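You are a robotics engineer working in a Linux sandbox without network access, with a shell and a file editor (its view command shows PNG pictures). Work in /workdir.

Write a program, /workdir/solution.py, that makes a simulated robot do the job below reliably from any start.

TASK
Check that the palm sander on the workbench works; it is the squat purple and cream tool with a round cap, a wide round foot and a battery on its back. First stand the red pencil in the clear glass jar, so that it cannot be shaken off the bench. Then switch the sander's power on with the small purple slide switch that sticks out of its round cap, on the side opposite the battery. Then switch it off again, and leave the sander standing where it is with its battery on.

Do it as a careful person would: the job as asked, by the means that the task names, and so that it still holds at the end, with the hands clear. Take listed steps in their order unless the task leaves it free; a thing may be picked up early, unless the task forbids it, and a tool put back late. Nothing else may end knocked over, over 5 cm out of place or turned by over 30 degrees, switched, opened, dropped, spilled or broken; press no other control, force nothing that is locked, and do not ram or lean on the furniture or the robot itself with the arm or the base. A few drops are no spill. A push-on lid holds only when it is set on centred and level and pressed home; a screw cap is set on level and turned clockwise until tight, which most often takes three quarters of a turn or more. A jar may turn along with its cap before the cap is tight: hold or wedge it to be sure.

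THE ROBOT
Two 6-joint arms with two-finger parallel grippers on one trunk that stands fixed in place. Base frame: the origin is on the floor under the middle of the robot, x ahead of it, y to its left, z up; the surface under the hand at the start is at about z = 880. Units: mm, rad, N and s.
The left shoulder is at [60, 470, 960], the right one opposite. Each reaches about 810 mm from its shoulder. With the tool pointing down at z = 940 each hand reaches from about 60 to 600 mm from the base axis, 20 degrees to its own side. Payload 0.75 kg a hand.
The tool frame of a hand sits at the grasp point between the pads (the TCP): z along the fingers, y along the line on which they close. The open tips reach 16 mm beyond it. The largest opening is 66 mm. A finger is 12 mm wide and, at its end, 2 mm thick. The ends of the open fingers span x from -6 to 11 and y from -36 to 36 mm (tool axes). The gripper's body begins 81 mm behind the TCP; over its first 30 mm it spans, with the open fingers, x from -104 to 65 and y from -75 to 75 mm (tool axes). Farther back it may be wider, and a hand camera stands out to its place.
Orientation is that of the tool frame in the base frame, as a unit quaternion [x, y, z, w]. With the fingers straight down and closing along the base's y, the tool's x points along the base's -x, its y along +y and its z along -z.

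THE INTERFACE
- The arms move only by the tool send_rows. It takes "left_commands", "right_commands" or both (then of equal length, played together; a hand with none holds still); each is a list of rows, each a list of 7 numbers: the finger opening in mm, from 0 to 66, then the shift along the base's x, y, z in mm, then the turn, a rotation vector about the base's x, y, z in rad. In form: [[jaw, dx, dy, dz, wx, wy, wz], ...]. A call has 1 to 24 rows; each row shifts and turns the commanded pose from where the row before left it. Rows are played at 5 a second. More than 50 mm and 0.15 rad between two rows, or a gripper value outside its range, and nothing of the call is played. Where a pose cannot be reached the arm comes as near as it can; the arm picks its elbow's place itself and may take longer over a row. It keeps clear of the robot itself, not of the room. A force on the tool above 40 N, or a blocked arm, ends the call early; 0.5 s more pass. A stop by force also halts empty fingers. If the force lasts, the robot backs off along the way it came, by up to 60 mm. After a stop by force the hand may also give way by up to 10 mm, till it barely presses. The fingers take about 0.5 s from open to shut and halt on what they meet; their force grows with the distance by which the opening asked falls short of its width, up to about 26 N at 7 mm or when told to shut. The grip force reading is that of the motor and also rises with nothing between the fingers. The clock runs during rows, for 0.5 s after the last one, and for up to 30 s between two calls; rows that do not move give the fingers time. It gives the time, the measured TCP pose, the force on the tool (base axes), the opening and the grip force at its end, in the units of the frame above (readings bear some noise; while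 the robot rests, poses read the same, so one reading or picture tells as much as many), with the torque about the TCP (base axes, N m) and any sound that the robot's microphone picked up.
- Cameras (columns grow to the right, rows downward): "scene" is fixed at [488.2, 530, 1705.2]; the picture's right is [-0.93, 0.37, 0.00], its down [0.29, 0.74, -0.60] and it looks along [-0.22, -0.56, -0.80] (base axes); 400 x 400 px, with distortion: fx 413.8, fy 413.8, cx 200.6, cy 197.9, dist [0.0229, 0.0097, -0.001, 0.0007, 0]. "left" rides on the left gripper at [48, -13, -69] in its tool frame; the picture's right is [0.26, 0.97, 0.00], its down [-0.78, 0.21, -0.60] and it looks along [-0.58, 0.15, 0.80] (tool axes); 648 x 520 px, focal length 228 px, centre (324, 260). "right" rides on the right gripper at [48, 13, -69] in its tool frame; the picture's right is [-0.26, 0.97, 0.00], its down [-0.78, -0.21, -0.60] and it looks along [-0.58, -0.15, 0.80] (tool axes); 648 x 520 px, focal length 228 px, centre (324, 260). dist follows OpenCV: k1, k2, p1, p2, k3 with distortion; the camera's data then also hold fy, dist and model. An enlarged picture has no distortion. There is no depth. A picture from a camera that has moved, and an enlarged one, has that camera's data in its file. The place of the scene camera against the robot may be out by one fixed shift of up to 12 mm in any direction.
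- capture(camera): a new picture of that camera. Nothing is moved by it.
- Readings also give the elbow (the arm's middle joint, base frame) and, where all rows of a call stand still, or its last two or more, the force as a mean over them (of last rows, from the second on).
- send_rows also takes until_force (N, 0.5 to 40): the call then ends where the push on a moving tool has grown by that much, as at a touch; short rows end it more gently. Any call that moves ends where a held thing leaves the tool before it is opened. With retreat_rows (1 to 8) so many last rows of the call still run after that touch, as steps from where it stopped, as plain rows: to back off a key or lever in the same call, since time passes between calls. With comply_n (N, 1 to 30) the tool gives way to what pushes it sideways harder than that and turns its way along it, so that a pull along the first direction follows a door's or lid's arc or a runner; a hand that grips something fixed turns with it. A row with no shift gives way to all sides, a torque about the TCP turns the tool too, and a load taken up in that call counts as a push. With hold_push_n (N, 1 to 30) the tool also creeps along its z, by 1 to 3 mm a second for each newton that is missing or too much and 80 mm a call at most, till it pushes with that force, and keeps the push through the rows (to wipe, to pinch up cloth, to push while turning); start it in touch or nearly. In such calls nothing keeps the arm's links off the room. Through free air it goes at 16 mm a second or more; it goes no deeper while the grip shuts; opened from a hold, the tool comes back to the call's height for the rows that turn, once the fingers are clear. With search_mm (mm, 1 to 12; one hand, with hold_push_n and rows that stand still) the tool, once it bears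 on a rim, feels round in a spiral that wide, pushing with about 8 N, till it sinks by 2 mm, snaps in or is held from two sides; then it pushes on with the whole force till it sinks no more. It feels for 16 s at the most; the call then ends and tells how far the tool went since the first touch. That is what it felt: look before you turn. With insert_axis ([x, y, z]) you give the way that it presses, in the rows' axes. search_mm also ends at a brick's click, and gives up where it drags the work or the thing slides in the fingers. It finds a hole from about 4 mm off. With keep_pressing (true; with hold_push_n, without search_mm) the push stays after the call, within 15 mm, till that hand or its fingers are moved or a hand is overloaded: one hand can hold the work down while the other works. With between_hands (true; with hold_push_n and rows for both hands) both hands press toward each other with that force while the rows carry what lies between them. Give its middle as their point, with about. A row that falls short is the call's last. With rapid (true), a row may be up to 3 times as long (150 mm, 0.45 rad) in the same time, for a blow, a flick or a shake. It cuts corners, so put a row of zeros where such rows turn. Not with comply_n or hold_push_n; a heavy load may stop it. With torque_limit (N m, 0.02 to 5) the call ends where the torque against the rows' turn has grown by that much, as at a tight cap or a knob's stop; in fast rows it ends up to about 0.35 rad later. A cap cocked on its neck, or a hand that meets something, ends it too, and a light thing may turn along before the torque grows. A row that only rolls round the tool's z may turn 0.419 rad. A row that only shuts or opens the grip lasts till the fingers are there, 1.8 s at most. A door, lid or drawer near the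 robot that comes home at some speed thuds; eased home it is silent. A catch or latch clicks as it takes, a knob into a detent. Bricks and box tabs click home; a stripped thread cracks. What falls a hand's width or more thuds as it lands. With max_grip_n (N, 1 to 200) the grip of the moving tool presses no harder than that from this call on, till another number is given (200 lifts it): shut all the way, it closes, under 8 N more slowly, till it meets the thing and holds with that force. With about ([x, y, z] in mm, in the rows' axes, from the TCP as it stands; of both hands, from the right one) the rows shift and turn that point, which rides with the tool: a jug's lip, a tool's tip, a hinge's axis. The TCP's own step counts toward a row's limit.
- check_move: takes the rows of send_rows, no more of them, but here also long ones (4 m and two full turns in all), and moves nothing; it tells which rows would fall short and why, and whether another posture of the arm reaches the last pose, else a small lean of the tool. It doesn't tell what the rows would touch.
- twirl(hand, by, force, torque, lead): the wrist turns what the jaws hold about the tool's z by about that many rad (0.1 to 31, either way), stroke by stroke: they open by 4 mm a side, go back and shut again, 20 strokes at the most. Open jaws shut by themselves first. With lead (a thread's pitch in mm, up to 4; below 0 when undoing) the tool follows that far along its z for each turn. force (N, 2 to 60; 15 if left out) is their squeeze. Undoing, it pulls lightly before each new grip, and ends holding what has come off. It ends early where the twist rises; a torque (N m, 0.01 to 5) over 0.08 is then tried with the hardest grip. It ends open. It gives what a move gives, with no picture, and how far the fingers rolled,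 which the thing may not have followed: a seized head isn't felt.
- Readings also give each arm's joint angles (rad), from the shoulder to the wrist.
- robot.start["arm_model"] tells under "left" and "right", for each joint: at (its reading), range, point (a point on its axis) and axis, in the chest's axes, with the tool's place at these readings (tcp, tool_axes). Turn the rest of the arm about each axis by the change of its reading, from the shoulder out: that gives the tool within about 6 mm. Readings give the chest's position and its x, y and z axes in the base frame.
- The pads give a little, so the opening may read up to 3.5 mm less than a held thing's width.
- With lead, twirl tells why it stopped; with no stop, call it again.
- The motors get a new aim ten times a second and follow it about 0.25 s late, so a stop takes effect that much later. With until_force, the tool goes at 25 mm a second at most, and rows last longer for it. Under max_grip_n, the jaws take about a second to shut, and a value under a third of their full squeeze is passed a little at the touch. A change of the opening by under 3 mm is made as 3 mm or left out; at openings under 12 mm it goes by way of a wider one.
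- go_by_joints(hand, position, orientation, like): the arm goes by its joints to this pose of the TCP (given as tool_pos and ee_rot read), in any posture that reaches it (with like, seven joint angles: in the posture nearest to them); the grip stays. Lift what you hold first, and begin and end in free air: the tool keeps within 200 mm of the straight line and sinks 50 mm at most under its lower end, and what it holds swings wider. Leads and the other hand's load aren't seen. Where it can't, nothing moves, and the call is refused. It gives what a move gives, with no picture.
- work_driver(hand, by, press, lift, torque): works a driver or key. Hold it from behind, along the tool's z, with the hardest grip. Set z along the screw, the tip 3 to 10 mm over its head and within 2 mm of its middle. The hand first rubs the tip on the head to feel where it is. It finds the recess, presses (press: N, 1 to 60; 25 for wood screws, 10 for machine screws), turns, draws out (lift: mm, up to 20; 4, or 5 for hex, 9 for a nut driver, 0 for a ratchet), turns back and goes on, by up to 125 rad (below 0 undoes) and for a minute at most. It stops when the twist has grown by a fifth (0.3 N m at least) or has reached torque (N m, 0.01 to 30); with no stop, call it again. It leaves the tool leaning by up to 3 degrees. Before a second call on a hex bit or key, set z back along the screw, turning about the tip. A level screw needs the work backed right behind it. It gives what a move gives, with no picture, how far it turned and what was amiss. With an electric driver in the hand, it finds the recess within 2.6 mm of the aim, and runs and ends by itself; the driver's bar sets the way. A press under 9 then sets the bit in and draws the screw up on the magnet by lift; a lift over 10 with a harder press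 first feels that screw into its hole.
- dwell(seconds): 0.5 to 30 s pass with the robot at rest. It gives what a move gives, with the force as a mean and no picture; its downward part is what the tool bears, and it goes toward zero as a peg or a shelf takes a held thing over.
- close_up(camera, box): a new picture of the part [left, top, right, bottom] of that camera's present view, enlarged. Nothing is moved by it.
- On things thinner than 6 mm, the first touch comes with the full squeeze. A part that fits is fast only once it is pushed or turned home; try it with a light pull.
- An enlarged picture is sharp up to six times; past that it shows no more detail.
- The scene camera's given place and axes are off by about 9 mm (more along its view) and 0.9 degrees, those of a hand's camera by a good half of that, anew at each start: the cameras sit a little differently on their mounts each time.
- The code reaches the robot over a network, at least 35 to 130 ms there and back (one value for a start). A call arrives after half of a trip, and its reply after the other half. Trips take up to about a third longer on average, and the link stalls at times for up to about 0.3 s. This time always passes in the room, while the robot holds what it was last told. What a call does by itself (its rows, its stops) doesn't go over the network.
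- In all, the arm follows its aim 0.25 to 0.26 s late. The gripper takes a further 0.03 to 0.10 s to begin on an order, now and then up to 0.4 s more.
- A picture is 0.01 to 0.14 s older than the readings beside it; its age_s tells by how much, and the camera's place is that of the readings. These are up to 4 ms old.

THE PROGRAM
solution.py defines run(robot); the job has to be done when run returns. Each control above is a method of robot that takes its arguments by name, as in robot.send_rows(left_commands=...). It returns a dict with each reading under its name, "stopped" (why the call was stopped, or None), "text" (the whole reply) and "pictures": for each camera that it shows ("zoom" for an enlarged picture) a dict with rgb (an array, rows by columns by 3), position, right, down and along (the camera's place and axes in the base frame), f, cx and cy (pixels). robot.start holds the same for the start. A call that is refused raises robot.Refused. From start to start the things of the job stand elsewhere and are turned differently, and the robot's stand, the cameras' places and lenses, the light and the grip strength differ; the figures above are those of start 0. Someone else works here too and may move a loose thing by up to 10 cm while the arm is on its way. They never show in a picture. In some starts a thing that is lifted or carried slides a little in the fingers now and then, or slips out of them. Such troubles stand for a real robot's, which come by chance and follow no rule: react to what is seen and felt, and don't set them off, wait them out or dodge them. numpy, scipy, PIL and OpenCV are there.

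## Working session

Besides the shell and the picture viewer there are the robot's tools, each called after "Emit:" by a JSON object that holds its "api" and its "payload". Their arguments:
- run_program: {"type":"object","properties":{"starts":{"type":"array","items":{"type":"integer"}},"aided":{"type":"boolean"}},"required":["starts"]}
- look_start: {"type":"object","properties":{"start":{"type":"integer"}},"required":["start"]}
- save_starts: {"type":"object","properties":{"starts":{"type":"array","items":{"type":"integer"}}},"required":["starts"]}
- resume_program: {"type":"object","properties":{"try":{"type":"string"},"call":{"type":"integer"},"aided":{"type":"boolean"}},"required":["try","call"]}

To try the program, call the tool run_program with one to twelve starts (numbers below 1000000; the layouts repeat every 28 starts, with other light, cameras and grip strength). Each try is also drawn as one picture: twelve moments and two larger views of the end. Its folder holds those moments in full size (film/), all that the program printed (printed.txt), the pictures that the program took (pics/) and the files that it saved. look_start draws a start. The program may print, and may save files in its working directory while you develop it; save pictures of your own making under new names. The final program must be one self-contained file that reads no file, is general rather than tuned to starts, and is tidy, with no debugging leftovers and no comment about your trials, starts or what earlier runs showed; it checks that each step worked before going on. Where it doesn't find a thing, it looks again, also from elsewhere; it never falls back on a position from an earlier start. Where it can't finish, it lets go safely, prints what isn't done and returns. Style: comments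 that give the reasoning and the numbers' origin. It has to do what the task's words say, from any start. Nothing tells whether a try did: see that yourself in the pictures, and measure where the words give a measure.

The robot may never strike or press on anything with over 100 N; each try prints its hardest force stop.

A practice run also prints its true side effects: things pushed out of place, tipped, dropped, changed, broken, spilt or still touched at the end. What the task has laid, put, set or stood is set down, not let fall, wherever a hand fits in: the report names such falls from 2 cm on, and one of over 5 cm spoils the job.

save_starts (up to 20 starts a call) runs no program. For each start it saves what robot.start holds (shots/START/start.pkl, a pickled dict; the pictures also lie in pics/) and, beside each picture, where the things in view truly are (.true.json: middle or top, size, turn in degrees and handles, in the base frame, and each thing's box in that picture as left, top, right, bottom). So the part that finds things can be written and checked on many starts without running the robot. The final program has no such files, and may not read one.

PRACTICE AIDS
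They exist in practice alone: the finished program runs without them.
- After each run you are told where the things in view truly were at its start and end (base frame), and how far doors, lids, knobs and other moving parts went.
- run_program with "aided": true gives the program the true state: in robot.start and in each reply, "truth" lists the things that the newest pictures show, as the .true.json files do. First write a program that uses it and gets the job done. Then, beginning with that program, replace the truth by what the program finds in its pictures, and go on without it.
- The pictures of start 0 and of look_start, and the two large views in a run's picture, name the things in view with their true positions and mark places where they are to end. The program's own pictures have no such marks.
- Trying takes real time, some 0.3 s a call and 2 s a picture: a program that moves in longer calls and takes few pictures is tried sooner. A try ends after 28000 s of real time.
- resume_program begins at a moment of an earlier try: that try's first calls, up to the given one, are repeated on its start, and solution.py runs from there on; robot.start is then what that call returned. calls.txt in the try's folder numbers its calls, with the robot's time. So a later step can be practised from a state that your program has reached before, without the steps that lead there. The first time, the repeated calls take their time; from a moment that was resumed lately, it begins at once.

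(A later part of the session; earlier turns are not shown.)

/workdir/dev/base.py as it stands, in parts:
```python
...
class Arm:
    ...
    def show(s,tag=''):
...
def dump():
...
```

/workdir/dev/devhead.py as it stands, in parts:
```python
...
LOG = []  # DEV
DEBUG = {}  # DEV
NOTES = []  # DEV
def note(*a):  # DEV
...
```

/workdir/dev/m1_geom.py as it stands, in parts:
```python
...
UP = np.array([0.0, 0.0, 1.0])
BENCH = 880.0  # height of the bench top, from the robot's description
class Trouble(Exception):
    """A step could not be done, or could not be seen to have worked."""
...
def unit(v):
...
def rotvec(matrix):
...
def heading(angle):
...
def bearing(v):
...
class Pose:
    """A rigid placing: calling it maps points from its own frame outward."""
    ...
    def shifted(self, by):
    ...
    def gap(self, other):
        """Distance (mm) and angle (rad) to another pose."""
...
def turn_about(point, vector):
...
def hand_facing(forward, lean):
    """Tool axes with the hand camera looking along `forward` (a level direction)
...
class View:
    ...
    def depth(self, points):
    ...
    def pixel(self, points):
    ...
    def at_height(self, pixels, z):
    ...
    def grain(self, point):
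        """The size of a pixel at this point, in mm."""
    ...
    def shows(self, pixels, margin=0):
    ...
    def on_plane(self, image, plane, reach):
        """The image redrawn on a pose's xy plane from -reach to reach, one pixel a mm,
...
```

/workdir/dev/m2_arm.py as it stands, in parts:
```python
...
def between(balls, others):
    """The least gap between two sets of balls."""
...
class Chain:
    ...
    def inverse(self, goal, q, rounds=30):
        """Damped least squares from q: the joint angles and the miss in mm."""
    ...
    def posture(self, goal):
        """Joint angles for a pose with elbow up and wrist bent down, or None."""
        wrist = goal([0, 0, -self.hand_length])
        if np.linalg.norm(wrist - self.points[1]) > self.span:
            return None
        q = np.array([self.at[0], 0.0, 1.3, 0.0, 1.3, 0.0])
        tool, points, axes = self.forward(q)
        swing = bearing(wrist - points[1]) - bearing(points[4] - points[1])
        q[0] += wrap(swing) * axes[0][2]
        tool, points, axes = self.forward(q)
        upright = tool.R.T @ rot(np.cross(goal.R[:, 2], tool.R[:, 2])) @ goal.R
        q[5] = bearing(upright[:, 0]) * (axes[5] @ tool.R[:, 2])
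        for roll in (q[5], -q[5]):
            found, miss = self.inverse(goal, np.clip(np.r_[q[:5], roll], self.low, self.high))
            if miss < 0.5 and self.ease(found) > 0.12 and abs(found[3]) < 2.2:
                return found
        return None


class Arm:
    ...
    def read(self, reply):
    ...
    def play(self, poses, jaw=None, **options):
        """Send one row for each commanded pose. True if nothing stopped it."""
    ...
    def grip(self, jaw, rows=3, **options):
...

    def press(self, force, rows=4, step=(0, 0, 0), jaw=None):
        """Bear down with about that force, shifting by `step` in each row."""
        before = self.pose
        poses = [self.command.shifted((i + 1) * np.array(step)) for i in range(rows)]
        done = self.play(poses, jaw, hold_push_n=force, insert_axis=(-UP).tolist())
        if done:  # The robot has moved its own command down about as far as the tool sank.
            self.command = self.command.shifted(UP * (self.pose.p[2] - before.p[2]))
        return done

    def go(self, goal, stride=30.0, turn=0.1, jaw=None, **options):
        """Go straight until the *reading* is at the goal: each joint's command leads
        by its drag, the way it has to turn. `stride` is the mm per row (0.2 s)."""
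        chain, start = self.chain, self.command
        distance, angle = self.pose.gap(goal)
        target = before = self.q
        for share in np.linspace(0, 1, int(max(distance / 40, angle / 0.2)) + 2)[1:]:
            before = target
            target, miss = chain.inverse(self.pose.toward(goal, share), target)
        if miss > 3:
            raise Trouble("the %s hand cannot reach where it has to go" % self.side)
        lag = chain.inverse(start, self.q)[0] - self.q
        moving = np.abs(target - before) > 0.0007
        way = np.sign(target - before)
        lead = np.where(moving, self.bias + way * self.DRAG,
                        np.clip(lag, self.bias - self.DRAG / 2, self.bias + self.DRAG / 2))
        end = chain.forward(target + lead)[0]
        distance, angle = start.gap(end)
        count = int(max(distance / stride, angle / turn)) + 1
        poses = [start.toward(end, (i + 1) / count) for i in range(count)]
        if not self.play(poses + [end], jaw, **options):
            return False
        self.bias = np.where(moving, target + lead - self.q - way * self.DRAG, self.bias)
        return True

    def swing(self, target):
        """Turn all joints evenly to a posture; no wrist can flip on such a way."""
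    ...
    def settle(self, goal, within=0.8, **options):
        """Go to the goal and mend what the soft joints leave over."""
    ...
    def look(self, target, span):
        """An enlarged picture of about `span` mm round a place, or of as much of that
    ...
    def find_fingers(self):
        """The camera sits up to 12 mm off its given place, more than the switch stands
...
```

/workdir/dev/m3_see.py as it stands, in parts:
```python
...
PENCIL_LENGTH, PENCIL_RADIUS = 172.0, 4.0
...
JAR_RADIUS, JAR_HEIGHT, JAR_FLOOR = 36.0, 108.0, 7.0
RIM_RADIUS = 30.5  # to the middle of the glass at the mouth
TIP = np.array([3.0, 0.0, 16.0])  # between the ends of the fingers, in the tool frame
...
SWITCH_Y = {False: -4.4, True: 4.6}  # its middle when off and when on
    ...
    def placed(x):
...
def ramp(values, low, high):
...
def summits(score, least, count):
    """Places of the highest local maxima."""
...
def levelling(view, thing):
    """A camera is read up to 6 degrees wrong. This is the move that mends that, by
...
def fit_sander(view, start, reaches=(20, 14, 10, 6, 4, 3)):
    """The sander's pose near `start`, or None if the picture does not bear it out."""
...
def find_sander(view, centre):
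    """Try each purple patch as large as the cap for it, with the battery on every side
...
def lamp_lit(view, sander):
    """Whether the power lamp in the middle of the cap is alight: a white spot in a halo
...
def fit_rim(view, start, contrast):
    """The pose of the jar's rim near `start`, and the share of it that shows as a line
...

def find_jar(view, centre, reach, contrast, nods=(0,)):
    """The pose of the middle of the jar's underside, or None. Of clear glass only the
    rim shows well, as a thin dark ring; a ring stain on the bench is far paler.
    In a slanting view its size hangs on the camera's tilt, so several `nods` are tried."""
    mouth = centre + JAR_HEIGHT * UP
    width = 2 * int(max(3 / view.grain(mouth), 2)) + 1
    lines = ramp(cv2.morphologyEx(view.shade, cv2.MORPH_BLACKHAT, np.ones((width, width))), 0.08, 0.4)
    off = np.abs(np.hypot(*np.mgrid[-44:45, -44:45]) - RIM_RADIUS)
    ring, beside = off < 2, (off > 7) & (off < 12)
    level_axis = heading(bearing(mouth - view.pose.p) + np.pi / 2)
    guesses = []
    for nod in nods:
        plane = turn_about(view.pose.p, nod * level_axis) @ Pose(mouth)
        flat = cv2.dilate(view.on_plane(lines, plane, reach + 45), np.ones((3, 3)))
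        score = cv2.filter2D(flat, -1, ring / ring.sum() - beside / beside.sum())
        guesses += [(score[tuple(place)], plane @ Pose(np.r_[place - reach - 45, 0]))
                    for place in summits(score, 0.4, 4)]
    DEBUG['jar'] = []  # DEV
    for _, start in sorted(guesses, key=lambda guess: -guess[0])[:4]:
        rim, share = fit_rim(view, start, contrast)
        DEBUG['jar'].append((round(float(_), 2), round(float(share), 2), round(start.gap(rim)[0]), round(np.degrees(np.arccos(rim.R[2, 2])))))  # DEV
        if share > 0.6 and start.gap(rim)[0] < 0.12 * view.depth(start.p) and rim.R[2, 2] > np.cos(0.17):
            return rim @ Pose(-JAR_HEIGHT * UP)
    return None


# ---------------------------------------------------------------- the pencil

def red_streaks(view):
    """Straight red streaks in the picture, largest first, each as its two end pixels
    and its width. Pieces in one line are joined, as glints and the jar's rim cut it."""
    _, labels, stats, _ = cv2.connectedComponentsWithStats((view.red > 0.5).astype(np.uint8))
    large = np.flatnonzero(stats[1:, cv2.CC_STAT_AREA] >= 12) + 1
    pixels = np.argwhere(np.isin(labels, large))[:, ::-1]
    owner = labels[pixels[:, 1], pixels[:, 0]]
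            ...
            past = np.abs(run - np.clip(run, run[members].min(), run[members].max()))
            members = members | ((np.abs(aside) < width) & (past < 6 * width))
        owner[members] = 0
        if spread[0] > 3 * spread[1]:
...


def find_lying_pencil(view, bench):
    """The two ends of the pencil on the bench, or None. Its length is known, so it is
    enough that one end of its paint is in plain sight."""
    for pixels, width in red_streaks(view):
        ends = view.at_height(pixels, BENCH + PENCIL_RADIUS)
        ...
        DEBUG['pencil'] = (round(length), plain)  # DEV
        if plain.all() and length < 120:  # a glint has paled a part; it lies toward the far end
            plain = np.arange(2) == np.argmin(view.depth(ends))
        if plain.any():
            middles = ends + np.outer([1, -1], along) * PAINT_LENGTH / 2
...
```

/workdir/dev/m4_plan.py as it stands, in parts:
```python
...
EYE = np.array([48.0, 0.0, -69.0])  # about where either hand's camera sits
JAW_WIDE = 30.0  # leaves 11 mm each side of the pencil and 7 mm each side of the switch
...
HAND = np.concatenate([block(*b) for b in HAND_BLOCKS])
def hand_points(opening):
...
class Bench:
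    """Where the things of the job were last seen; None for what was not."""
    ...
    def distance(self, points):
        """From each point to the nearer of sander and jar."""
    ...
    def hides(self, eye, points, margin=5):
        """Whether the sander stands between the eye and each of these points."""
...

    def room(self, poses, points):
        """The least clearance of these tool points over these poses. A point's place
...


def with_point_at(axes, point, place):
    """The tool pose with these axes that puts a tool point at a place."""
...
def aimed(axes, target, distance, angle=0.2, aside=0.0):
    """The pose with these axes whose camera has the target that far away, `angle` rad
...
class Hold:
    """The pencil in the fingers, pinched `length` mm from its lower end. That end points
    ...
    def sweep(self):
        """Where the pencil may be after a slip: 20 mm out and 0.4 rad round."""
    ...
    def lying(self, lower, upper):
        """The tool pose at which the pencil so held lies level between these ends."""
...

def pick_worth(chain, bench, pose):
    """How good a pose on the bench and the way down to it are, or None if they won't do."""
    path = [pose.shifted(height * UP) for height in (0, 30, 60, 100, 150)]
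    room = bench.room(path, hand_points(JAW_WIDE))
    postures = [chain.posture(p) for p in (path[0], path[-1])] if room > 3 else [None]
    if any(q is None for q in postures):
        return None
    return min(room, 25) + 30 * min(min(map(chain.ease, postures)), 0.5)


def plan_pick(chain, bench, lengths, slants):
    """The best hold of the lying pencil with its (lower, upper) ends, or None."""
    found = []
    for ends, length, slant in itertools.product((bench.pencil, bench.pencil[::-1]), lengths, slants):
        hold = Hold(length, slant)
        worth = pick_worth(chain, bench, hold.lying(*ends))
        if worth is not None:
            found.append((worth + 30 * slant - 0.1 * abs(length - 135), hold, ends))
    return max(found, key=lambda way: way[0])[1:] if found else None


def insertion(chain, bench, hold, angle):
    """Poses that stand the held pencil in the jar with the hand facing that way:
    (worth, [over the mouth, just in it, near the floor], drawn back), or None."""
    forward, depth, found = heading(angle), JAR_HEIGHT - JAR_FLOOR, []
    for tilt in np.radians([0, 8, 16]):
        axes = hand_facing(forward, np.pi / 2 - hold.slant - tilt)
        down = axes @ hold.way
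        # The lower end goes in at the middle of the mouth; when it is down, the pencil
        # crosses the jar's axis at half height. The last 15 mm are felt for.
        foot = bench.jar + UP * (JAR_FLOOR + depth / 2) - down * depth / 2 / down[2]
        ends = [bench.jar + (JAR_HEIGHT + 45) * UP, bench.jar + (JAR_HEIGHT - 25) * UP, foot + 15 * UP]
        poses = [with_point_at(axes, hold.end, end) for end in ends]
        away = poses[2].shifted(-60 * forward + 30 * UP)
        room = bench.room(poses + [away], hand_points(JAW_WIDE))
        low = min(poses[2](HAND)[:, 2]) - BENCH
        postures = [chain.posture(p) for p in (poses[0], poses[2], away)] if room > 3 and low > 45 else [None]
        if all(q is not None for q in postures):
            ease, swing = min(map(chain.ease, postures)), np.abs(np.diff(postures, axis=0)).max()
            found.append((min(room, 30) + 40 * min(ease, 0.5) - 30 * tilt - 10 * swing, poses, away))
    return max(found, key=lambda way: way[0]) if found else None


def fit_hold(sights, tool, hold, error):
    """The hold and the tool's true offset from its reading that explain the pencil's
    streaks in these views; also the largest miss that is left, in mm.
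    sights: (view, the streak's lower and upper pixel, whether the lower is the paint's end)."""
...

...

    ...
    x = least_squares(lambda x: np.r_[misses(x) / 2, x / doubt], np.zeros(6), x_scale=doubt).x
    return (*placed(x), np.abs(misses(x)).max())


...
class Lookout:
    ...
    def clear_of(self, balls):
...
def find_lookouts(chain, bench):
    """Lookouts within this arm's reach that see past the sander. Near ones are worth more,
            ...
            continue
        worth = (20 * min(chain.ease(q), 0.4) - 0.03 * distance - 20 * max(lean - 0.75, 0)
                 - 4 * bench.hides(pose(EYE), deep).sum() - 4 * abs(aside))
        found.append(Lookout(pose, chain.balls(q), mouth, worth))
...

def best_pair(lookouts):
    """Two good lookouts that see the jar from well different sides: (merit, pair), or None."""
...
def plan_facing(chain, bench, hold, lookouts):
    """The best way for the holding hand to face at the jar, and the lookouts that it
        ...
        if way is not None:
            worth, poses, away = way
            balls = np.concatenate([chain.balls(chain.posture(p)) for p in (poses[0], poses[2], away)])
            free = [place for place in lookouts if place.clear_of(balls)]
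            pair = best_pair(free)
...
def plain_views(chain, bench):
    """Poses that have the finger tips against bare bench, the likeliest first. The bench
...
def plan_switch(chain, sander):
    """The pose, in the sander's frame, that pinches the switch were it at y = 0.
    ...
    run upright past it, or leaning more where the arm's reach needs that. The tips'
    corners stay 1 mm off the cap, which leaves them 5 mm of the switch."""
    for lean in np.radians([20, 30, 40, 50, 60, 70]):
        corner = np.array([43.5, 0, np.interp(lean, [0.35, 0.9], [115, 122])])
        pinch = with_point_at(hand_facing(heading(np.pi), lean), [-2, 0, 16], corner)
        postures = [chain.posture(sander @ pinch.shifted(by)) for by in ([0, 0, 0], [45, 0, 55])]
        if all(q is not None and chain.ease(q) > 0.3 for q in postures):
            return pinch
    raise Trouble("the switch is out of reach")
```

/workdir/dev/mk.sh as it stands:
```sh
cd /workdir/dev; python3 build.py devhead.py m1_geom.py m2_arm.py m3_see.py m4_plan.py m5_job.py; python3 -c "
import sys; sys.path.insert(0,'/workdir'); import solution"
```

View /workdir/pics/m.png

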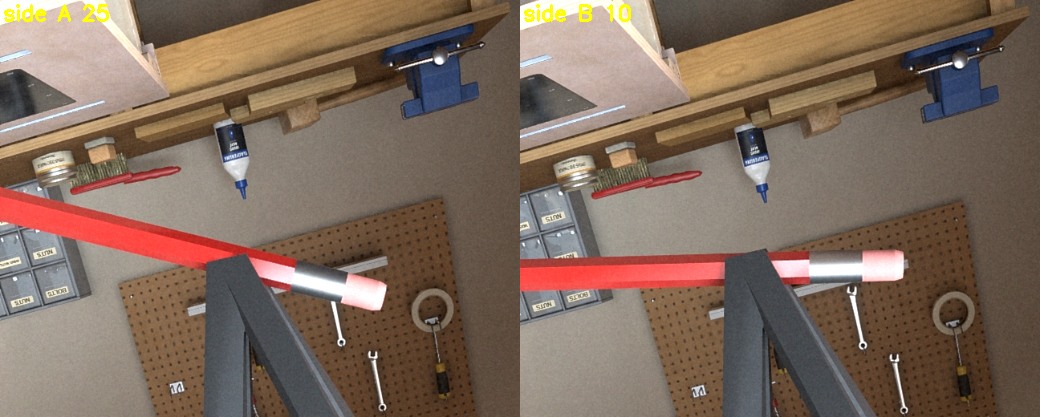

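```bash
cd /workdir/dev; mkdir -p v1; cp m1_geom.py m2_arm.py m3_see.py m4_plan.py m5_job.py v1/; python3 - <<'EOF'
def sub(s,a,b,new):
    i=s.index(a); j=s.index(b,i); return s[:i]+new+s[j:]
# ---------------- m2
s=open('m2_arm.py').read()
s=s.replace('''        return None


class Arm:''','''        return None

    def follow(self, poses):
        """Postures that lead from each of these poses on to the next, or None."""
        postures = [self.posture(poses[0])]
        for pose in poses[1:]:
            if postures[-1] is not None:
                q, miss = self.inverse(pose, postures[-1])
                postures.append(q if miss < 0.5 and self.ease(q) > 0.12 else None)
        return None if postures[-1] is None else postures


class Arm:''')
s=sub(s,"    def press(self","    def go(self",'''    def press(self, force, rows, step=(0, 0, 0), jaw=None, **options):
        """Bear down with about that force, shifting by `step` in each row."""
        before = self.pose
        poses = [self.command.shifted((i + 1) * np.array(step)) for i in range(rows)]
        done = self.play(poses, jaw, hold_push_n=force, insert_axis=(-UP).tolist(), **options)
        if done:  # The robot has moved its own command down at least as far as the tool sank.
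            self.command = self.command.shifted(UP * (self.pose.p[2] - before.p[2]))
        return done

''')
open('m2_arm.py','w').write(s)
# ---------------- m3
s=open('m3_see.py').read()
s=sub(s,"def find_jar(","# ---------------------------------------------------------------- the pencil",'''def dark_rings(view, centre, reach, least, nods=(0,)):
    """Poses of thin dark rings that would be the rim of a jar within `reach` of a bench
    point, the darkest first. Of clear glass only the rim shows well.
    In a slanting view its size hangs on the camera's tilt, so several `nods` are tried."""
    mouth = centre + JAR_HEIGHT * UP
    width = 2 * int(max(3 / view.grain(mouth), 2)) + 1
    lines = ramp(cv2.morphologyEx(view.shade, cv2.MORPH_BLACKHAT, np.ones((width, width))), 0.08, 0.4)
    off = np.abs(np.hypot(*np.mgrid[-44:45, -44:45]) - RIM_RADIUS)
    ring, beside = off < 2, (off > 7) & (off < 12)
    level_axis = heading(bearing(mouth - view.pose.p) + np.pi / 2)
    found = []
    for nod in nods:
        plane = turn_about(view.pose.p, nod * level_axis) @ Pose(mouth)
        flat = cv2.dilate(view.on_plane(lines, plane, reach + 45), np.ones((3, 3)))
        score = cv2.filter2D(flat, -1, ring / ring.sum() - beside / beside.sum())
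        found += [(score[tuple(place)], plane @ Pose(np.r_[place - reach - 45, 0]))
                  for place in summits(score, least, 3)]
    DEBUG['rings'] = sorted([round(float(g[0]), 2) for g in found])[::-1][:4]  # DEV
    return [pose for _, pose in sorted(found, key=lambda guess: -guess[0])[:4]]


def find_jar(view, guesses, contrast):
    """The pose of the middle of the jar's underside under the first of these rings that
    is a level rim, or None."""
    for start in guesses:
        rim, share = fit_rim(view, start, contrast)
        DEBUG.setdefault('jar', []).append((round(float(share), 2), round(start.gap(rim)[0]), round(np.degrees(np.arccos(rim.R[2, 2])))))  # DEV
        if share > 0.5 and start.gap(rim)[0] < 0.12 * view.depth(start.p) and rim.R[2, 2] > np.cos(0.17):
            return rim @ Pose(-JAR_HEIGHT * UP)
    return None


''')
s=s.replace('''            members = members | ((np.abs(aside) < width) & (past < 6 * width))
''','''            in_line = np.abs(aside) < width
            # A piece that mostly lies beside the line is some other red thing.
            slim = np.bincount(owner, in_line) > 0.8 * np.bincount(owner)
            members = members | (in_line & slim[owner] & (owner > 0) & (past < 6 * width))
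''')
s=sub(s,"def find_lying_pencil","    for pixels, width",'''def find_lying_pencil(view, bench, close):
    """The two ends of the pencil on the bench, or None. Its length is known, so it is
    enough that one end of its paint is in plain sight. Paint that seems too short is
    passed over, but in a `close` view along it a glint may have paled the far part."""
''')
s=sub(s,"        if plain.all() and length < 120","        if plain.any()",'''        if plain.all() and length < 115:
            plain = (np.arange(2) == np.argmin(view.depth(ends))) & close
''')
open('m3_see.py','w').write(s)
# ---------------- m4
s=open('m4_plan.py').read()
s=s.replace('''    def room(self, poses, points):''','''    def astray(self, points):
        """How far points reach off the strip of bench that is known to be solid and bare.
        It runs sideways under the sander, between the front edge and the other tools."""
        ahead = np.asarray(points)[..., 0] - self.sander.p[0]
        return np.max(np.maximum(np.maximum(ahead - 90, -150 - ahead), 0))

    def room(self, poses, points):''')
s=sub(s,"def pick_worth","def insertion",'''def pick_worth(chain, bench, pose):
    """How good a pose on the bench and the way down to it are, or None if they won't do."""
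    path = [pose.shifted(height * UP) for height in (150, 100, 60, 30, 0)]
    room = min(bench.room(path, hand_points(JAW_WIDE)), pose(HAND)[:, 2].min() - BENCH - 12)
    postures = chain.follow(path[::2]) if room > 3 else None
    if postures is None:
        return None
    ease = min(map(chain.ease, postures))
    return min(room, 25) + 30 * min(ease, 0.5) - 0.5 * bench.astray(pose(TIP))


def way_out(chain, bench, hold, pose):
    """The shortest level pull after which the pinched pencil can be lifted, for it may
    lie under the battery's overhang; None if there is none."""
    points = np.concatenate([hand_points(2 * PENCIL_RADIUS), hold.points()])
    least = min(bench.room([pose], points) - 1, 8)
    for pull in [np.zeros(3)] + [far * heading(angle) for far in (30, 60, 100, 140)
                                 for angle in np.radians(np.arange(0, 360, 30))]:
        path = [pose.shifted(share * pull) for share in (0, 0.25, 0.5, 0.75)]
        path += [pose.shifted(pull + height * UP) for height in (0, 35, 70, 110, 150)]
        if (bench.room(path, points) > least and chain.follow(path[::4]) is not None
                and bench.astray(path[-1](points[-18:])) <= bench.astray(pose(points[-18:]))):
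            return pull
    return None


def plan_pick(chain, bench, failed):
    """The best hold of the lying pencil, its (lower, upper) ends and the pull, or None.
    A long hold lets the hand stay above the jar, and a slant near 0.2 rad still lays the
    whole tip against the pencil. Failing those, any hold serves to fetch it into the open."""
    for lengths, slants in (((145, 135, 125), (0.4, 0.2, 0.0)),
                            ((160, 145, 125, 105, 85, 65, 45, 25, 12), (0.6, 0.4, 0.2, -0.1, -0.4, -0.7))):
        found = []
        for ends, length, slant in itertools.product((bench.pencil, bench.pencil[::-1]), lengths, slants):
            hold = Hold(length, slant)
            pose = hold.lying(*ends)
            worth = pick_worth(chain, bench, pose)
            if worth is not None:
                again = sum(np.all(np.less(pose.gap(other), (25, 0.1))) for other in failed)
                found.append((worth - 25 * abs(slant - 0.2) - 0.1 * abs(length - 135) - 8 * again, hold, ends))
        for _, hold, ends in sorted(found, key=lambda way: -way[0])[:8]:
            pull = way_out(chain, bench, hold, hold.lying(*ends))
            if pull is not None:
                return hold, ends, pull
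    return None


def plan_lay(chain, bench, hold):
    """The (lower, upper) ends of a place in the open where the pencil so held can be
    laid and taken up again, or None."""
    found = []
    for dx, y, angle in itertools.product((-30, -70), np.arange(-100, 451, 50), np.radians(np.arange(0, 360, 45))):
        middle = np.array([bench.sander.p[0] + dx, y, BENCH + PENCIL_RADIUS])
        ends = middle + np.outer([-1, 1], heading(angle)) * PENCIL_LENGTH / 2
        clear = bench.distance(np.linspace(*ends, 12) + 40 * UP).min() - bench.astray(ends)
        worth = pick_worth(chain, bench, hold.lying(*ends)) if clear > 45 else None
        if worth is not None:
            found.append((worth + 0.2 * min(clear, 90), ends))
    return max(found, key=lambda place: place[0])[1] if found else None


''')
s=s.replace('''        postures = [chain.posture(p) for p in (poses[0], poses[2], away)] if room > 3 and low > 45 else [None]
        if all(q is not None for q in postures):
''','''        postures = chain.follow([poses[0], poses[2], away]) if room > 3 and low > 45 else None
        if postures is not None:
''')
s=s.replace("30 * tilt - 10 * swing, poses, away))","30 * tilt - 10 * swing, poses, postures))")
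s=s.replace("(worth, [over the mouth, just in it, near the floor], drawn back), or None.","(worth, [over the mouth, just in it, near the floor], postures on the way), or None.")
s=s.replace('''            worth, poses, away = way
            balls = np.concatenate([chain.balls(chain.posture(p)) for p in (poses[0], poses[2], away)])
''','''            worth, _, postures = way
            balls = np.concatenate([chain.balls(q) for q in postures])
''')
s=s.replace("streaks in these views; also the largest miss that is left, in mm.","streaks in these views; also the largest miss that is left in each, in mm.")
s=s.replace("return (*placed(x), np.abs(misses(x)).max())","return (*placed(x), np.abs(misses(x)).reshape(-1, 3).max(1))")
s=s.replace('''        worth = (20 * min(chain.ease(q), 0.4) - 0.03 * distance - 20 * max(lean - 0.75, 0)
''','''        steep = unit(pose(EYE) - mouth)[2]
        worth = (20 * min(chain.ease(q), 0.4) - 0.03 * distance + 60 * min(steep, 0.62)
''')
s=s.replace('''    corners stay 1 mm off the cap, which leaves them 5 mm of the switch."""''','''    corners stay 2 mm off the cap, whose bulge they must pass, and have 4.5 mm of the switch."""''')
s=s.replace("np.array([43.5, 0,","np.array([44.5, 0,")
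s=s.replace('''        postures = [chain.posture(sander @ pinch.shifted(by)) for by in ([0, 0, 0], [45, 0, 55])]
        if all(q is not None and chain.ease(q) > 0.3 for q in postures):
''','''        postures = chain.follow([sander @ pinch.shifted(by) for by in ([45, 0, 55], [0, 0, 0])])
        if postures is not None and min(map(chain.ease, postures)) > 0.3:
''')
open('m4_plan.py','w').write(s)
EOF
cat > m5_job.py <<'EOF'


# ---------------------------------------------------------------- the job

# Bench points at which the left hand's camera is aimed in turn while something is still
# missing. They cover that arm's reach, from its middle outward.
SEARCH = [(400, 160), (440, 300), (320, 220), (430, 0), (320, 60), (520, 150), (330, 380), (420, -130)]
STAND_OFF = np.array([30, 0, 65])  # from the pinch of the switch to where the lamp is read


def within_jar(end, way, slack=0):
    """Whether a pencil with its lower end there (from the jar's underside) and pointing
    down that way is inside the wall and passes through the mouth."""
    crossing = end + way * (JAR_HEIGHT - end[2]) / way[2]
    return (end[2] < JAR_HEIGHT - 5 and np.hypot(*end[:2]) < JAR_RADIUS - 3 + slack
            and np.hypot(*crossing[:2]) < RIM_RADIUS + slack)


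class Job:
    """The left hand moves the pencil while the right one watches; the right one then
    works the switch. The readings put a hand up to 16 mm and 6 degrees from where it
    is, so every last approach is steered by what a camera sees. Each step starts from
    whatever state things are in, so after trouble it can simply be begun anew."""

    def __init__(self, robot):
        self.left, self.right = Arm(robot, "left"), Arm(robot, "right")
        self.bench = Bench()
        self.calibrated = set()
        self.picks = []           # the poses at which the pencil has been reached for
        self.hold = None          # how the left hand holds the pencil, while it does
        self.carries = 0          # how often it has set out for the jar with this hold
        self.error = np.zeros(3)  # where that hand truly is, less its reading
        self.lookouts = []        # from where the right hand can watch the jar
        self.pinch = None         # of the switch, while the right hand stands off from it
        self.switched = False     # whether the switch has been touched

    # ------------------------------------------------------------ moving through free air

    def route(self, arm, goal, points):
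        """How far to rise first and the posture to swing to then, above the goal or at
        it, so as to pass the things, the other arm and low clutter (under 90 mm)."""
        chain, other = arm.chain, self.right if arm is self.left else self.left
        balls, last = other.chain.balls(other.q), chain.posture(goal)
        if last is None:
            return None
        for rise, drop in sorted(itertools.product((0, 40, 90, 150, 210), repeat=2), key=sum):
            start, start_miss = chain.inverse(arm.pose.shifted(rise * UP), arm.q)
            end, end_miss = chain.inverse(goal.shifted(drop * UP), last)
            if max(start_miss, end_miss) > 1:
                continue
            postures = [start, *chain.path(start, end)]
            poses = [chain.forward(q)[0] for q in postures]
            if (min(pose(points)[:, 2].min() for pose in poses) > BENCH + 90
                    and min(between(chain.balls(q), balls) for q in postures) > 15
                    and self.bench.room(poses, points) > 15):
                return rise, end
        return None

    def travel(self, arm, goal, jaw=None):
        """Go to a pose in free air, by way of the rest pose if there is no straight way.
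        A carried pencil gets room to slip, wherever such room can be had."""
        hand = hand_points(max(arm.opening, jaw or 0))
        loads = [self.hold.sweep(), self.hold.points()] if arm is self.left and self.hold else [hand[:0]]
        for stop in (goal, arm.rest, goal):
            ways = (self.route(arm, stop, np.concatenate([hand, load])) for load in loads)
            rise, posture = next((way for way in ways if way is not None), (0, None))
            if posture is not None:
                note('travel', arm.side, stop.p, 'rise', rise)  # DEV
                risen = not rise or arm.go(arm.pose.shifted(rise * UP))
                arm.jaw = arm.jaw if jaw is None else jaw
                if not (risen and arm.swing(posture) and arm.settle(stop, within=4)):
                    raise Trouble("the %s hand was stopped on its way" % arm.side)
                if stop is goal:
                    return
        raise Trouble("the %s hand finds no free way" % arm.side)

    def calibrate(self, arm):
        if arm in self.calibrated:
            return
        for pose in plain_views(arm.chain, self.bench)[:5]:
            self.travel(arm, pose, 50)
            if arm.find_fingers():
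                self.calibrated.add(arm)
                return
        raise Trouble("the %s camera does not see its fingers well" % arm.side)

    # ------------------------------------------------------------ finding the things

    def look_over(self, target, found, mend):
        """Add what the left hand's camera shows round a bench point to what is found.
        Returns the move that levels this camera; the last one serves if it sees no sander."""
        def enlarged(place, span):
            DEBUG['tag'] = 'tile'  # DEV
            view = self.left.look(mend.inverse()(place), span)
            view.pose = mend @ view.pose
            return view

        DEBUG['tag'] = 'survey'  # DEV
        wide = self.left.look(target, 960)
        sander = find_sander(wide, target)
        if sander is not None:
            mend = levelling(wide, sander)
            found.sander = found.sander or mend @ sander
            mend = mend.shifted(found.sander.p - mend(sander.p))
        wide.pose = mend @ wide.pose
        # A blurred camera pales thin things; enlarged, a rim is far darker than a ring stain.
        for ring in dark_rings(wide, target, 300, 0.2):
            jar = find_jar(enlarged(ring.p, 150), [ring], 0.3) if found.jar is None else None
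            if jar is not None:
                rim = wide.pixel(jar(JAR_HEIGHT * UP))
                found.jar = wide.at_height(rim, BENCH + JAR_HEIGHT) - JAR_HEIGHT * UP
        for aside in (0, -130, 130):
            if found.pencil is None:
                view = enlarged(target + [0, aside, 0], 500) if aside else wide
                found.pencil = find_lying_pencil(view, found, close=False)
        note('survey', found.sander and found.sander.p, found.jar, None if found.pencil is None else found.pencil.mean(0), DEBUG); DEBUG.clear()  # DEV
        return mend

    def survey(self):
        """Find sander, jar and pencil, looking from above and then from the other side."""
        found, missing = Bench(), ["a pose to look from"]
        for forward, lean in ((np.pi, -0.42), (0, -0.1)):
            mend = Pose()  # holds for as long as the hand keeps its attitude
            for x, y in SEARCH:
                target = np.array([x, y, BENCH])
                poses = (aimed(hand_facing(heading(forward), lean), target, far) for far in (420, 380))
                pose = next((p for p in poses if self.left.chain.posture(p) is not None), None)
                if pose is None:
                    continue
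                self.travel(self.left, pose, 66)
                mend = self.look_over(target, found, mend)
                missing = [name for name in ("sander", "jar", "pencil") if getattr(found, name) is None]
                if not missing:
                    self.bench = found
                    return
        raise Trouble("not found: " + ", ".join(missing))

    # ------------------------------------------------------------ picking the pencil up

    def pencil_again(self, ends, slack):
        """The pencil's ends as the hand's camera sees them now. A difference of more
        than `slack` is not the arm's error: someone has moved it."""
        DEBUG['tag'] = 'hover'  # DEV
        seen = find_lying_pencil(self.left.look(ends.mean(0), 340), self.bench, close=True)
        if seen is not None and (seen[1] - seen[0]) @ (ends[1] - ends[0]) < 0:
            seen = seen[::-1]
        note('   pencil', None if seen is None else (seen - ends).ravel(), DEBUG); DEBUG.clear()  # DEV
        if seen is None or np.linalg.norm(seen - ends, axis=1).max() > slack:
            raise Trouble("the pencil is no longer where it lay")
        return seen

    def pick_up(self):
        """Pinch the pencil and lift it off the bench."""
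        arm = self.left
        plan = plan_pick(arm.chain, self.bench, self.picks)
        if plan is None:
            raise Trouble("there is no room to take the pencil")
        hold, ends, pull = plan
        note('pick', hold.length, np.degrees(hold.slant), pull)  # DEV
        self.picks.append(hold.lying(*ends))
        self.travel(arm, hold.lying(*ends).shifted(150 * UP), JAW_WIDE)
        for height, slack in ((70, 50), (22, 30), (22, 25), (22, 25)):
            ends = self.pencil_again(ends, slack)
            pose = hold.lying(*ends)
            if arm.pose.gap(pose.shifted(22 * UP))[0] < 6:
                break
            if not arm.settle(pose.shifted(height * UP), within=2, stride=20):
                raise Trouble("the hand has met something above the pencil")
        # The tips must be right on the bench to get below the pencil's middle.
        arm.go(pose.shifted(8 * UP), stride=8)
        arm.press(3, 6)
        note('pressed', arm.pose.p - pose.p)  # DEV
        ends = self.pencil_again(ends, 25)
        aside = arm.pose.inverse()(hold.lying(*ends)(Hold.PINCH))[1]
        note('   aside', aside)  # DEV
        if abs(aside) > 9:
            raise Trouble("the pencil is not between the fingers")
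        # Close in stages, as a slightly tilted hand has only one of its spread tips down,
        # and softly at first, so that the tips do not ride up over the pencil.
        arm.press(5, 3, jaw=14)
        arm.press(5, 6, jaw=0, max_grip_n=10)
        arm.grip(0, rows=2, max_grip_n=200)
        self.hold, self.carries = hold, 0
        if pull.any():
            arm.go(arm.pose.shifted(15 * UP), stride=8)
            arm.go(arm.pose.shifted(pull), stride=12)
        arm.go(arm.pose.shifted(40 * UP), stride=10)
        self.check_hold()

    def holding(self):
        if not 3 < self.left.opening < 10:  # the pads give, so the 8 mm pencil reads about 6
            self.hold = None
        return self.hold is not None

    def check_hold(self):
        if not self.holding():
            raise Trouble("the pencil is not in the fingers")

    def lay_down(self):
        """Lay the pencil in the open. If it has swung round in the fingers, its low end
        touches first, and the hand comes down on an arc that swings it back."""
        arm, held = self.left, self.hold
        level = Hold(held.length, np.clip(held.slant, -0.4, 0.4))
        ends = plan_lay(arm.chain, self.bench, level)
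        if ends is None:
            raise Trouble("there is no room to lay the pencil down")
        axes, low = level.lying(*ends).R, int(held.slant < level.slant)
        arc = [with_point_at(axes, Hold(held.length, slant).points([low * PENCIL_LENGTH])[0], ends[low])
               for slant in np.linspace(held.slant, level.slant, 2 + int(abs(held.slant - level.slant) / 0.2))]
        self.travel(self.right, self.right.rest)
        self.travel(arm, arc[0].shifted(120 * UP))
        for pose in arc:
            arm.go(pose.shifted(14 * UP), stride=15)
        arm.press(2, 8)
        arm.grip(JAW_WIDE)
        self.hold = None

    # ------------------------------------------------------------ standing it in the jar

    def sight(self, place, painted):
        """The pencil's streak from one lookout, in a view that is lined up on the jar's
        rim, for fit_hold; None if either does not show. `painted` is where the lower end
        of the paint and a point above it are expected."""
        bench, mouth = self.bench, self.bench.jar + JAR_HEIGHT * UP
        if self.right.pose.gap(place.pose)[0] > 15:
            self.travel(self.right, place.pose, 66)
        DEBUG['tag'] = 'watch'  # DEV
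        view = self.right.look(mouth + 25 * UP, 440)
        jar = find_jar(view, dark_rings(view, bench.jar, 150, 0.38, np.arange(-0.12, 0.13, 0.03)), 0.12)
        note('   jar', jar is not None, 'elev', np.degrees(np.arcsin(unit(view.pose.p - mouth)[2])), 'dist', np.linalg.norm(view.pose.p - mouth), DEBUG); DEBUG.clear()  # DEV
        if jar is None:
            return None
        mend = levelling(view, jar)
        moved = mend(jar.p) - bench.jar
        note('   moved', moved, np.degrees(rotvec(mend.R)))  # DEV
        if np.linalg.norm(moved) > 50:
            bench.jar = bench.jar + moved
            raise Trouble("the jar does not stay in its place")
        view.pose = (mend @ view.pose).shifted(-moved)
        low, high = view.pixel(painted)
        for pixels, width in red_streaks(view):
            if 4 < width * view.grain(mouth) < 20 and abs(unit(pixels[1] - pixels[0]) @ unit(high - low)) > 0.5:
                pixels = pixels[np.argsort(pixels @ (high - low))]
                beyond = pixels[:1] + 5 * unit(pixels[0] - pixels[1])
                return view, pixels, view.shows(beyond)[0] and not bench.hides(view.pose.p, painted[0], 12)
        return None

    def watch(self, tool, hold):
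        """Look from two sides. Returns the hold and the hand's error that are seen."""
        painted, sights, useless = tool(hold.points([20, 100])) + self.error, {}, []
        while len(useless) < 6:
            _, pair = best_pair(self.lookouts) or (None, [])
            due = [place for place in pair if place not in sights]
            if due:
                place = min(due, key=lambda place: self.right.pose.gap(place.pose)[0])
                sights[place] = self.sight(place, painted)
                if sights[place] is not None:
                    continue
            elif pair:
                seen, error, misses = fit_hold([sights[place] for place in pair], tool, hold, self.error)
                note('   fit len', seen.length, 'slant', np.degrees(seen.slant), 'swerve', np.degrees(seen.swerve), 'error', error, 'miss', misses, 'end', tool(seen.end) + error - self.bench.jar, [sights[p][2] for p in pair], 'mid', tool(seen.points([86]))[0] + error - self.bench.jar)  # DEV
                if misses.max() < 5:
                    return seen, error
                place, sights = pair[misses.argmax()], {}  # misled, or it slipped meanwhile
            else:
                break
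            useless.append(place)  # and the places right beside it will be no better
            self.lookouts = [other for other in self.lookouts if other.pose.gap(place.pose)[0] > 50]
        raise Trouble("the pencil is not seen at the jar")

    def lower_into_jar(self):
        """Bring the pencil's end down to the jar's floor in three stages, each checked,
        and let go of it there."""
        arm, bench, self.error = self.left, self.bench, np.zeros(3)
        plan = plan_facing(arm.chain, bench, self.hold, find_lookouts(self.right.chain, bench))
        if plan is None:
            self.carries = np.inf
            raise Trouble("the pencil cannot be brought to the jar as it is held")
        (angle, self.lookouts), stage = plan, 0
        self.travel(arm, insertion(arm.chain, bench, self.hold, angle)[1][0])
        for _ in range(10):
            self.check_hold()
            self.hold, self.error = self.watch(arm.pose, self.hold)
            self.check_hold()
            end, way = arm.pose(self.hold.end) + self.error - bench.jar, arm.pose.R @ self.hold.way
            note('stage', stage, end, way)  # DEV
            if stage == 2 and within_jar(end, way) and end[2] < JAR_FLOOR + 18:
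                arm.grip(40)
                self.hold = None
                return
            if stage > 0 and not within_jar(end, way):
                arm.go(arm.pose.shifted((JAR_HEIGHT + 45 - end[2]) * UP), stride=15)
                stage = 0
                continue
            plan = insertion(arm.chain, bench, self.hold, angle)
            if plan is None:
                raise Trouble("the pencil has slipped far in the fingers")
            poses = [pose.shifted(-self.error) for pose in plan[1]]
            if stage == 0:
                far = arm.pose.gap(poses[0])
                arm.settle(poses[0], within=2, stride=15)
                if far[0] > 30 or far[1] > 0.2:  # the error may change over so long a move
                    continue
            stage = min(stage + 1, 2)
            arm.go(poses[stage], stride=12)
            if stage == 2:
                arm.press(2, 7)
        raise Trouble("the pencil does not go into the jar")

    def pencil_stands(self):
        """Draw the empty hand back from the jar and see whether the pencil stands in it."""
        arm, bench, self.error = self.left, self.bench, np.zeros(3)
        bench.jar_filled = True  # perhaps, so give it room
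        if bench.distance(arm.pose(TIP)) < 10:
            back = heading(bearing(-arm.pose.R[:, 2] - 0.2 * arm.pose.R[:, 0]))
            arm.go(arm.pose.shifted(60 * back + 30 * UP), stride=15)
        self.travel(arm, arm.rest)
        upright = Hold(PENCIL_LENGTH / 2, 0)
        tool = with_point_at(hand_facing(heading(0), np.pi / 2), upright.end, bench.jar + JAR_FLOOR * UP)
        clear = arm.chain.balls(arm.q)
        self.lookouts = self.lookouts if best_pair(self.lookouts) else [
            place for place in find_lookouts(self.right.chain, bench) if place.clear_of(clear)]
        try:
            seen, error = self.watch(tool, upright)
        except Trouble:
            return False
        return within_jar(tool(seen.end) + error - bench.jar, tool.R @ seen.way, 8)

    def stand_pencil(self):
        if self.holding() and self.carries >= 3:
            self.lay_down()
            self.lookouts = []
        if not self.holding():
            if self.lookouts and self.pencil_stands():  # it was last at the jar
                return
            self.travel(self.right, self.right.rest)
            self.survey()
            self.lookouts = []
            self.calibrate(self.left)
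            self.pick_up()
        self.carries += 1
        self.travel(self.right, self.right.rest)
        self.lower_into_jar()
        if not self.pencil_stands():
            raise Trouble("the pencil did not stay in the jar")

    # ------------------------------------------------------------ the switch

    def face_switch(self):
        """Find the sander from some way off, as it may have been moved meanwhile, and
        stand off from its switch. Returns the pose that will pinch that."""
        arm, sander = self.right, self.bench.sander
        self.calibrate(arm)
        toward = bearing(-sander.R[:, 0])
        for turn, lean in itertools.product((0, -0.5, 0.5), (0.25, 0.6)):
            pose = aimed(hand_facing(heading(toward + turn), lean), sander([0, 0, 70]), 330, 0.15)
            if arm.chain.posture(pose) is None:
                continue
            self.travel(arm, pose, 66)
            DEBUG['tag'] = 'sander far'  # DEV
            view = arm.look(sander([0, 0, 70]), 480)
            seen = find_sander(view, np.r_[sander.p[:2], BENCH])
            note('   sander', seen and (seen.p, np.degrees(rotvec(seen.R))), DEBUG); DEBUG.clear()  # DEV
            if seen is not None:
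                self.bench.sander = levelling(view, seen) @ seen
                pinch = plan_switch(arm.chain, self.bench.sander)
                self.travel(arm, self.bench.sander @ pinch.shifted(STAND_OFF), 66)
                return pinch
        raise Trouble("the sander is not found again")

    def sander_again(self):
        """Find the sander in the right hand's picture, where it was; returns that view."""
        sander = self.bench.sander
        DEBUG['tag'] = 'sander'  # DEV
        view = self.right.look(sander([15, 0, 100]), 210)
        seen = fit_sander(view, sander) or find_sander(view, np.r_[sander.p[:2], BENCH])
        note('   sander', seen and (seen.p, np.degrees(rotvec(seen.R)), 'tip', seen.inverse()(self.right.pose(TIP))), DEBUG); DEBUG.clear()  # DEV
        if seen is None or sander.gap(seen)[0] > 40:
            raise Trouble("the sander is no longer where it stood")
        self.bench.sander = seen
        return view

    def running(self):
        lit = lamp_lit(self.sander_again(), self.bench.sander)
        note('lamp', lit, DEBUG); DEBUG.clear()  # DEV
        return lit

    def slide_switch(self, on, pinch):
        """Pinch the switch and push it over; the hand ends standing off from it again."""
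        arm, bench = self.right, self.bench
        pinch = pinch.shifted([0, SWITCH_Y[not on], 0])
        try:
            for by in ([7, 0, 22], [2.5, 0, 7], *np.zeros((4, 3))):
                if not arm.settle(bench.sander @ pinch.shifted(by), within=1.2, stride=10, jaw=JAW_WIDE):
                    raise Trouble("the hand has met the sander")
                self.sander_again()
                off = (bench.sander.inverse() @ arm.pose)(TIP) - pinch(TIP)
                if np.all(np.abs(off) < [1, 2.5, 2.5]):
                    break
            start, way = arm.pose, heading(bearing(bench.sander.R[:, 1])) * (1 if on else -1)
            self.switched = True
            arm.grip(0, rows=2, max_grip_n=20)
            note('pinch', arm.opening, off)  # DEV
            if not 12 < arm.opening < 18:
                raise Trouble("the switch is not in the fingers")
            # Bearing down adds to the friction that keeps the sander from turning. The switch
            # clicks within its 9 mm; beyond 12 mm the hand would only be dragging the sander.
            for rows, step in [(4, 0)] + [(1, 3)] * 9:
                pushed = arm.press(6, rows, step * way)
                note('   slide', start.inverse().R @ (arm.pose.p - start.p), [l for l in arm.reply['text'].split('\n') if l.startswith('heard')], [t.get('now') for t in arm.reply.get('truth', []) if t['name'] == 'sander switch'])  # DEV
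                if not pushed or "click" in arm.reply["text"] or (arm.pose.p - start.p) @ way > 12:
                    break
        finally:
            arm.grip(JAW_WIDE)
            arm.settle(bench.sander @ pinch.shifted(0.4 * STAND_OFF), within=4, stride=10)
            arm.settle(bench.sander @ pinch.shifted(STAND_OFF), within=4, jaw=66)

    def set_power(self, on):
        pinch, self.pinch = self.pinch, None  # after trouble, start from afar again
        pinch = pinch or self.face_switch()
        if self.running() != on:
            self.slide_switch(on, pinch)
            if self.running() != on:
                raise Trouble("the lamp does not follow the switch")
        self.pinch = pinch

    def leave_safe(self):
        """When giving up: no pencil left in the hand, no sander left running."""
        if self.holding():
            self.lay_down()
        if self.switched:
            self.set_power(False)

    def withdraw(self):
        for arm in (self.left, self.right):
            self.travel(arm, arm.rest)


def attempt(robot, step, times):
    """Do a step, beginning anew after trouble. Returns the last trouble, or None if done."""
    trouble = None
    for _ in range(times):
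        try:
            step()
            return None
        except (Trouble, robot.Refused) as raised:
            trouble = raised
            note('TROUBLE', trouble)  # DEV
    return trouble


def run(robot):
    job = Job(robot)
    steps = [("stand the pencil in the jar", job.stand_pencil),
             ("switch the sander on", lambda: job.set_power(True)),
             ("switch the sander off", lambda: job.set_power(False))]
    for number, (_, step) in enumerate(steps):
        trouble = attempt(robot, step, 10)
        if trouble is not None:
            print("Not done: %s (%s)." % ("; ".join(name for name, _ in steps[number:]), trouble))
            attempt(robot, job.leave_safe, 2)
            break
    trouble = attempt(robot, job.withdraw, 2)
    if trouble is not None:
        print("Not done: draw the hands back (%s)." % trouble)
EOF
cat > devtail.py <<'EOF'
_run = run  # DEV
def run(robot):  # DEV
    try: _run(robot)  # DEV
    except Exception: print(traceback.format_exc()[-900:])  # DEV
    print([n[:70] for n in NOTES if n.startswith(('TROUBLE', 'STOPPED'))][:8])  # DEV
    open('notes.txt', 'w').write('\n'.join(NOTES)); pickle.dump(LOG, open('log.pkl', 'wb'))  # DEV
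EOF
sed -i 's/m5_job.py;/m5_job.py devtail.py;/' mk.sh; sh mk.sh; cat lay.py; ls ../shots | tr '\n' ' '
```

```text
import json
def layout(s):
    th={}
    for c in ['scene','left','right']:
        for t in json.load(open(f'/workdir/shots/{s}/pics/000_{c}.true.json'))['things']:
            if t['name']=='four amp hour battery' and t['centre'][2]<950: continue
            th[t['name']]=t
    return th
def bench_of(th):
    B=Bench()
    c=np.array(th['palm sander']['centre'])-[2,0,0]; c[2]=880
    B.sander=Pose(c,rot([0,0,np.radians(th['palm sander']['yaw'])]))
    B.jar=np.r_[th['glass brush jar']['centre'][:2],880.]
    p=th['pencil']; h=heading(np.radians(p['yaw']))*86; B.pencil=np.array([p['centre']-h,p['centre']+h])
    return B
0 1 10 11 12 13 14 15 16 17 18 19 2 20 21 22 23 24 25 26 27 3 4 5 6 7 8 9 
```

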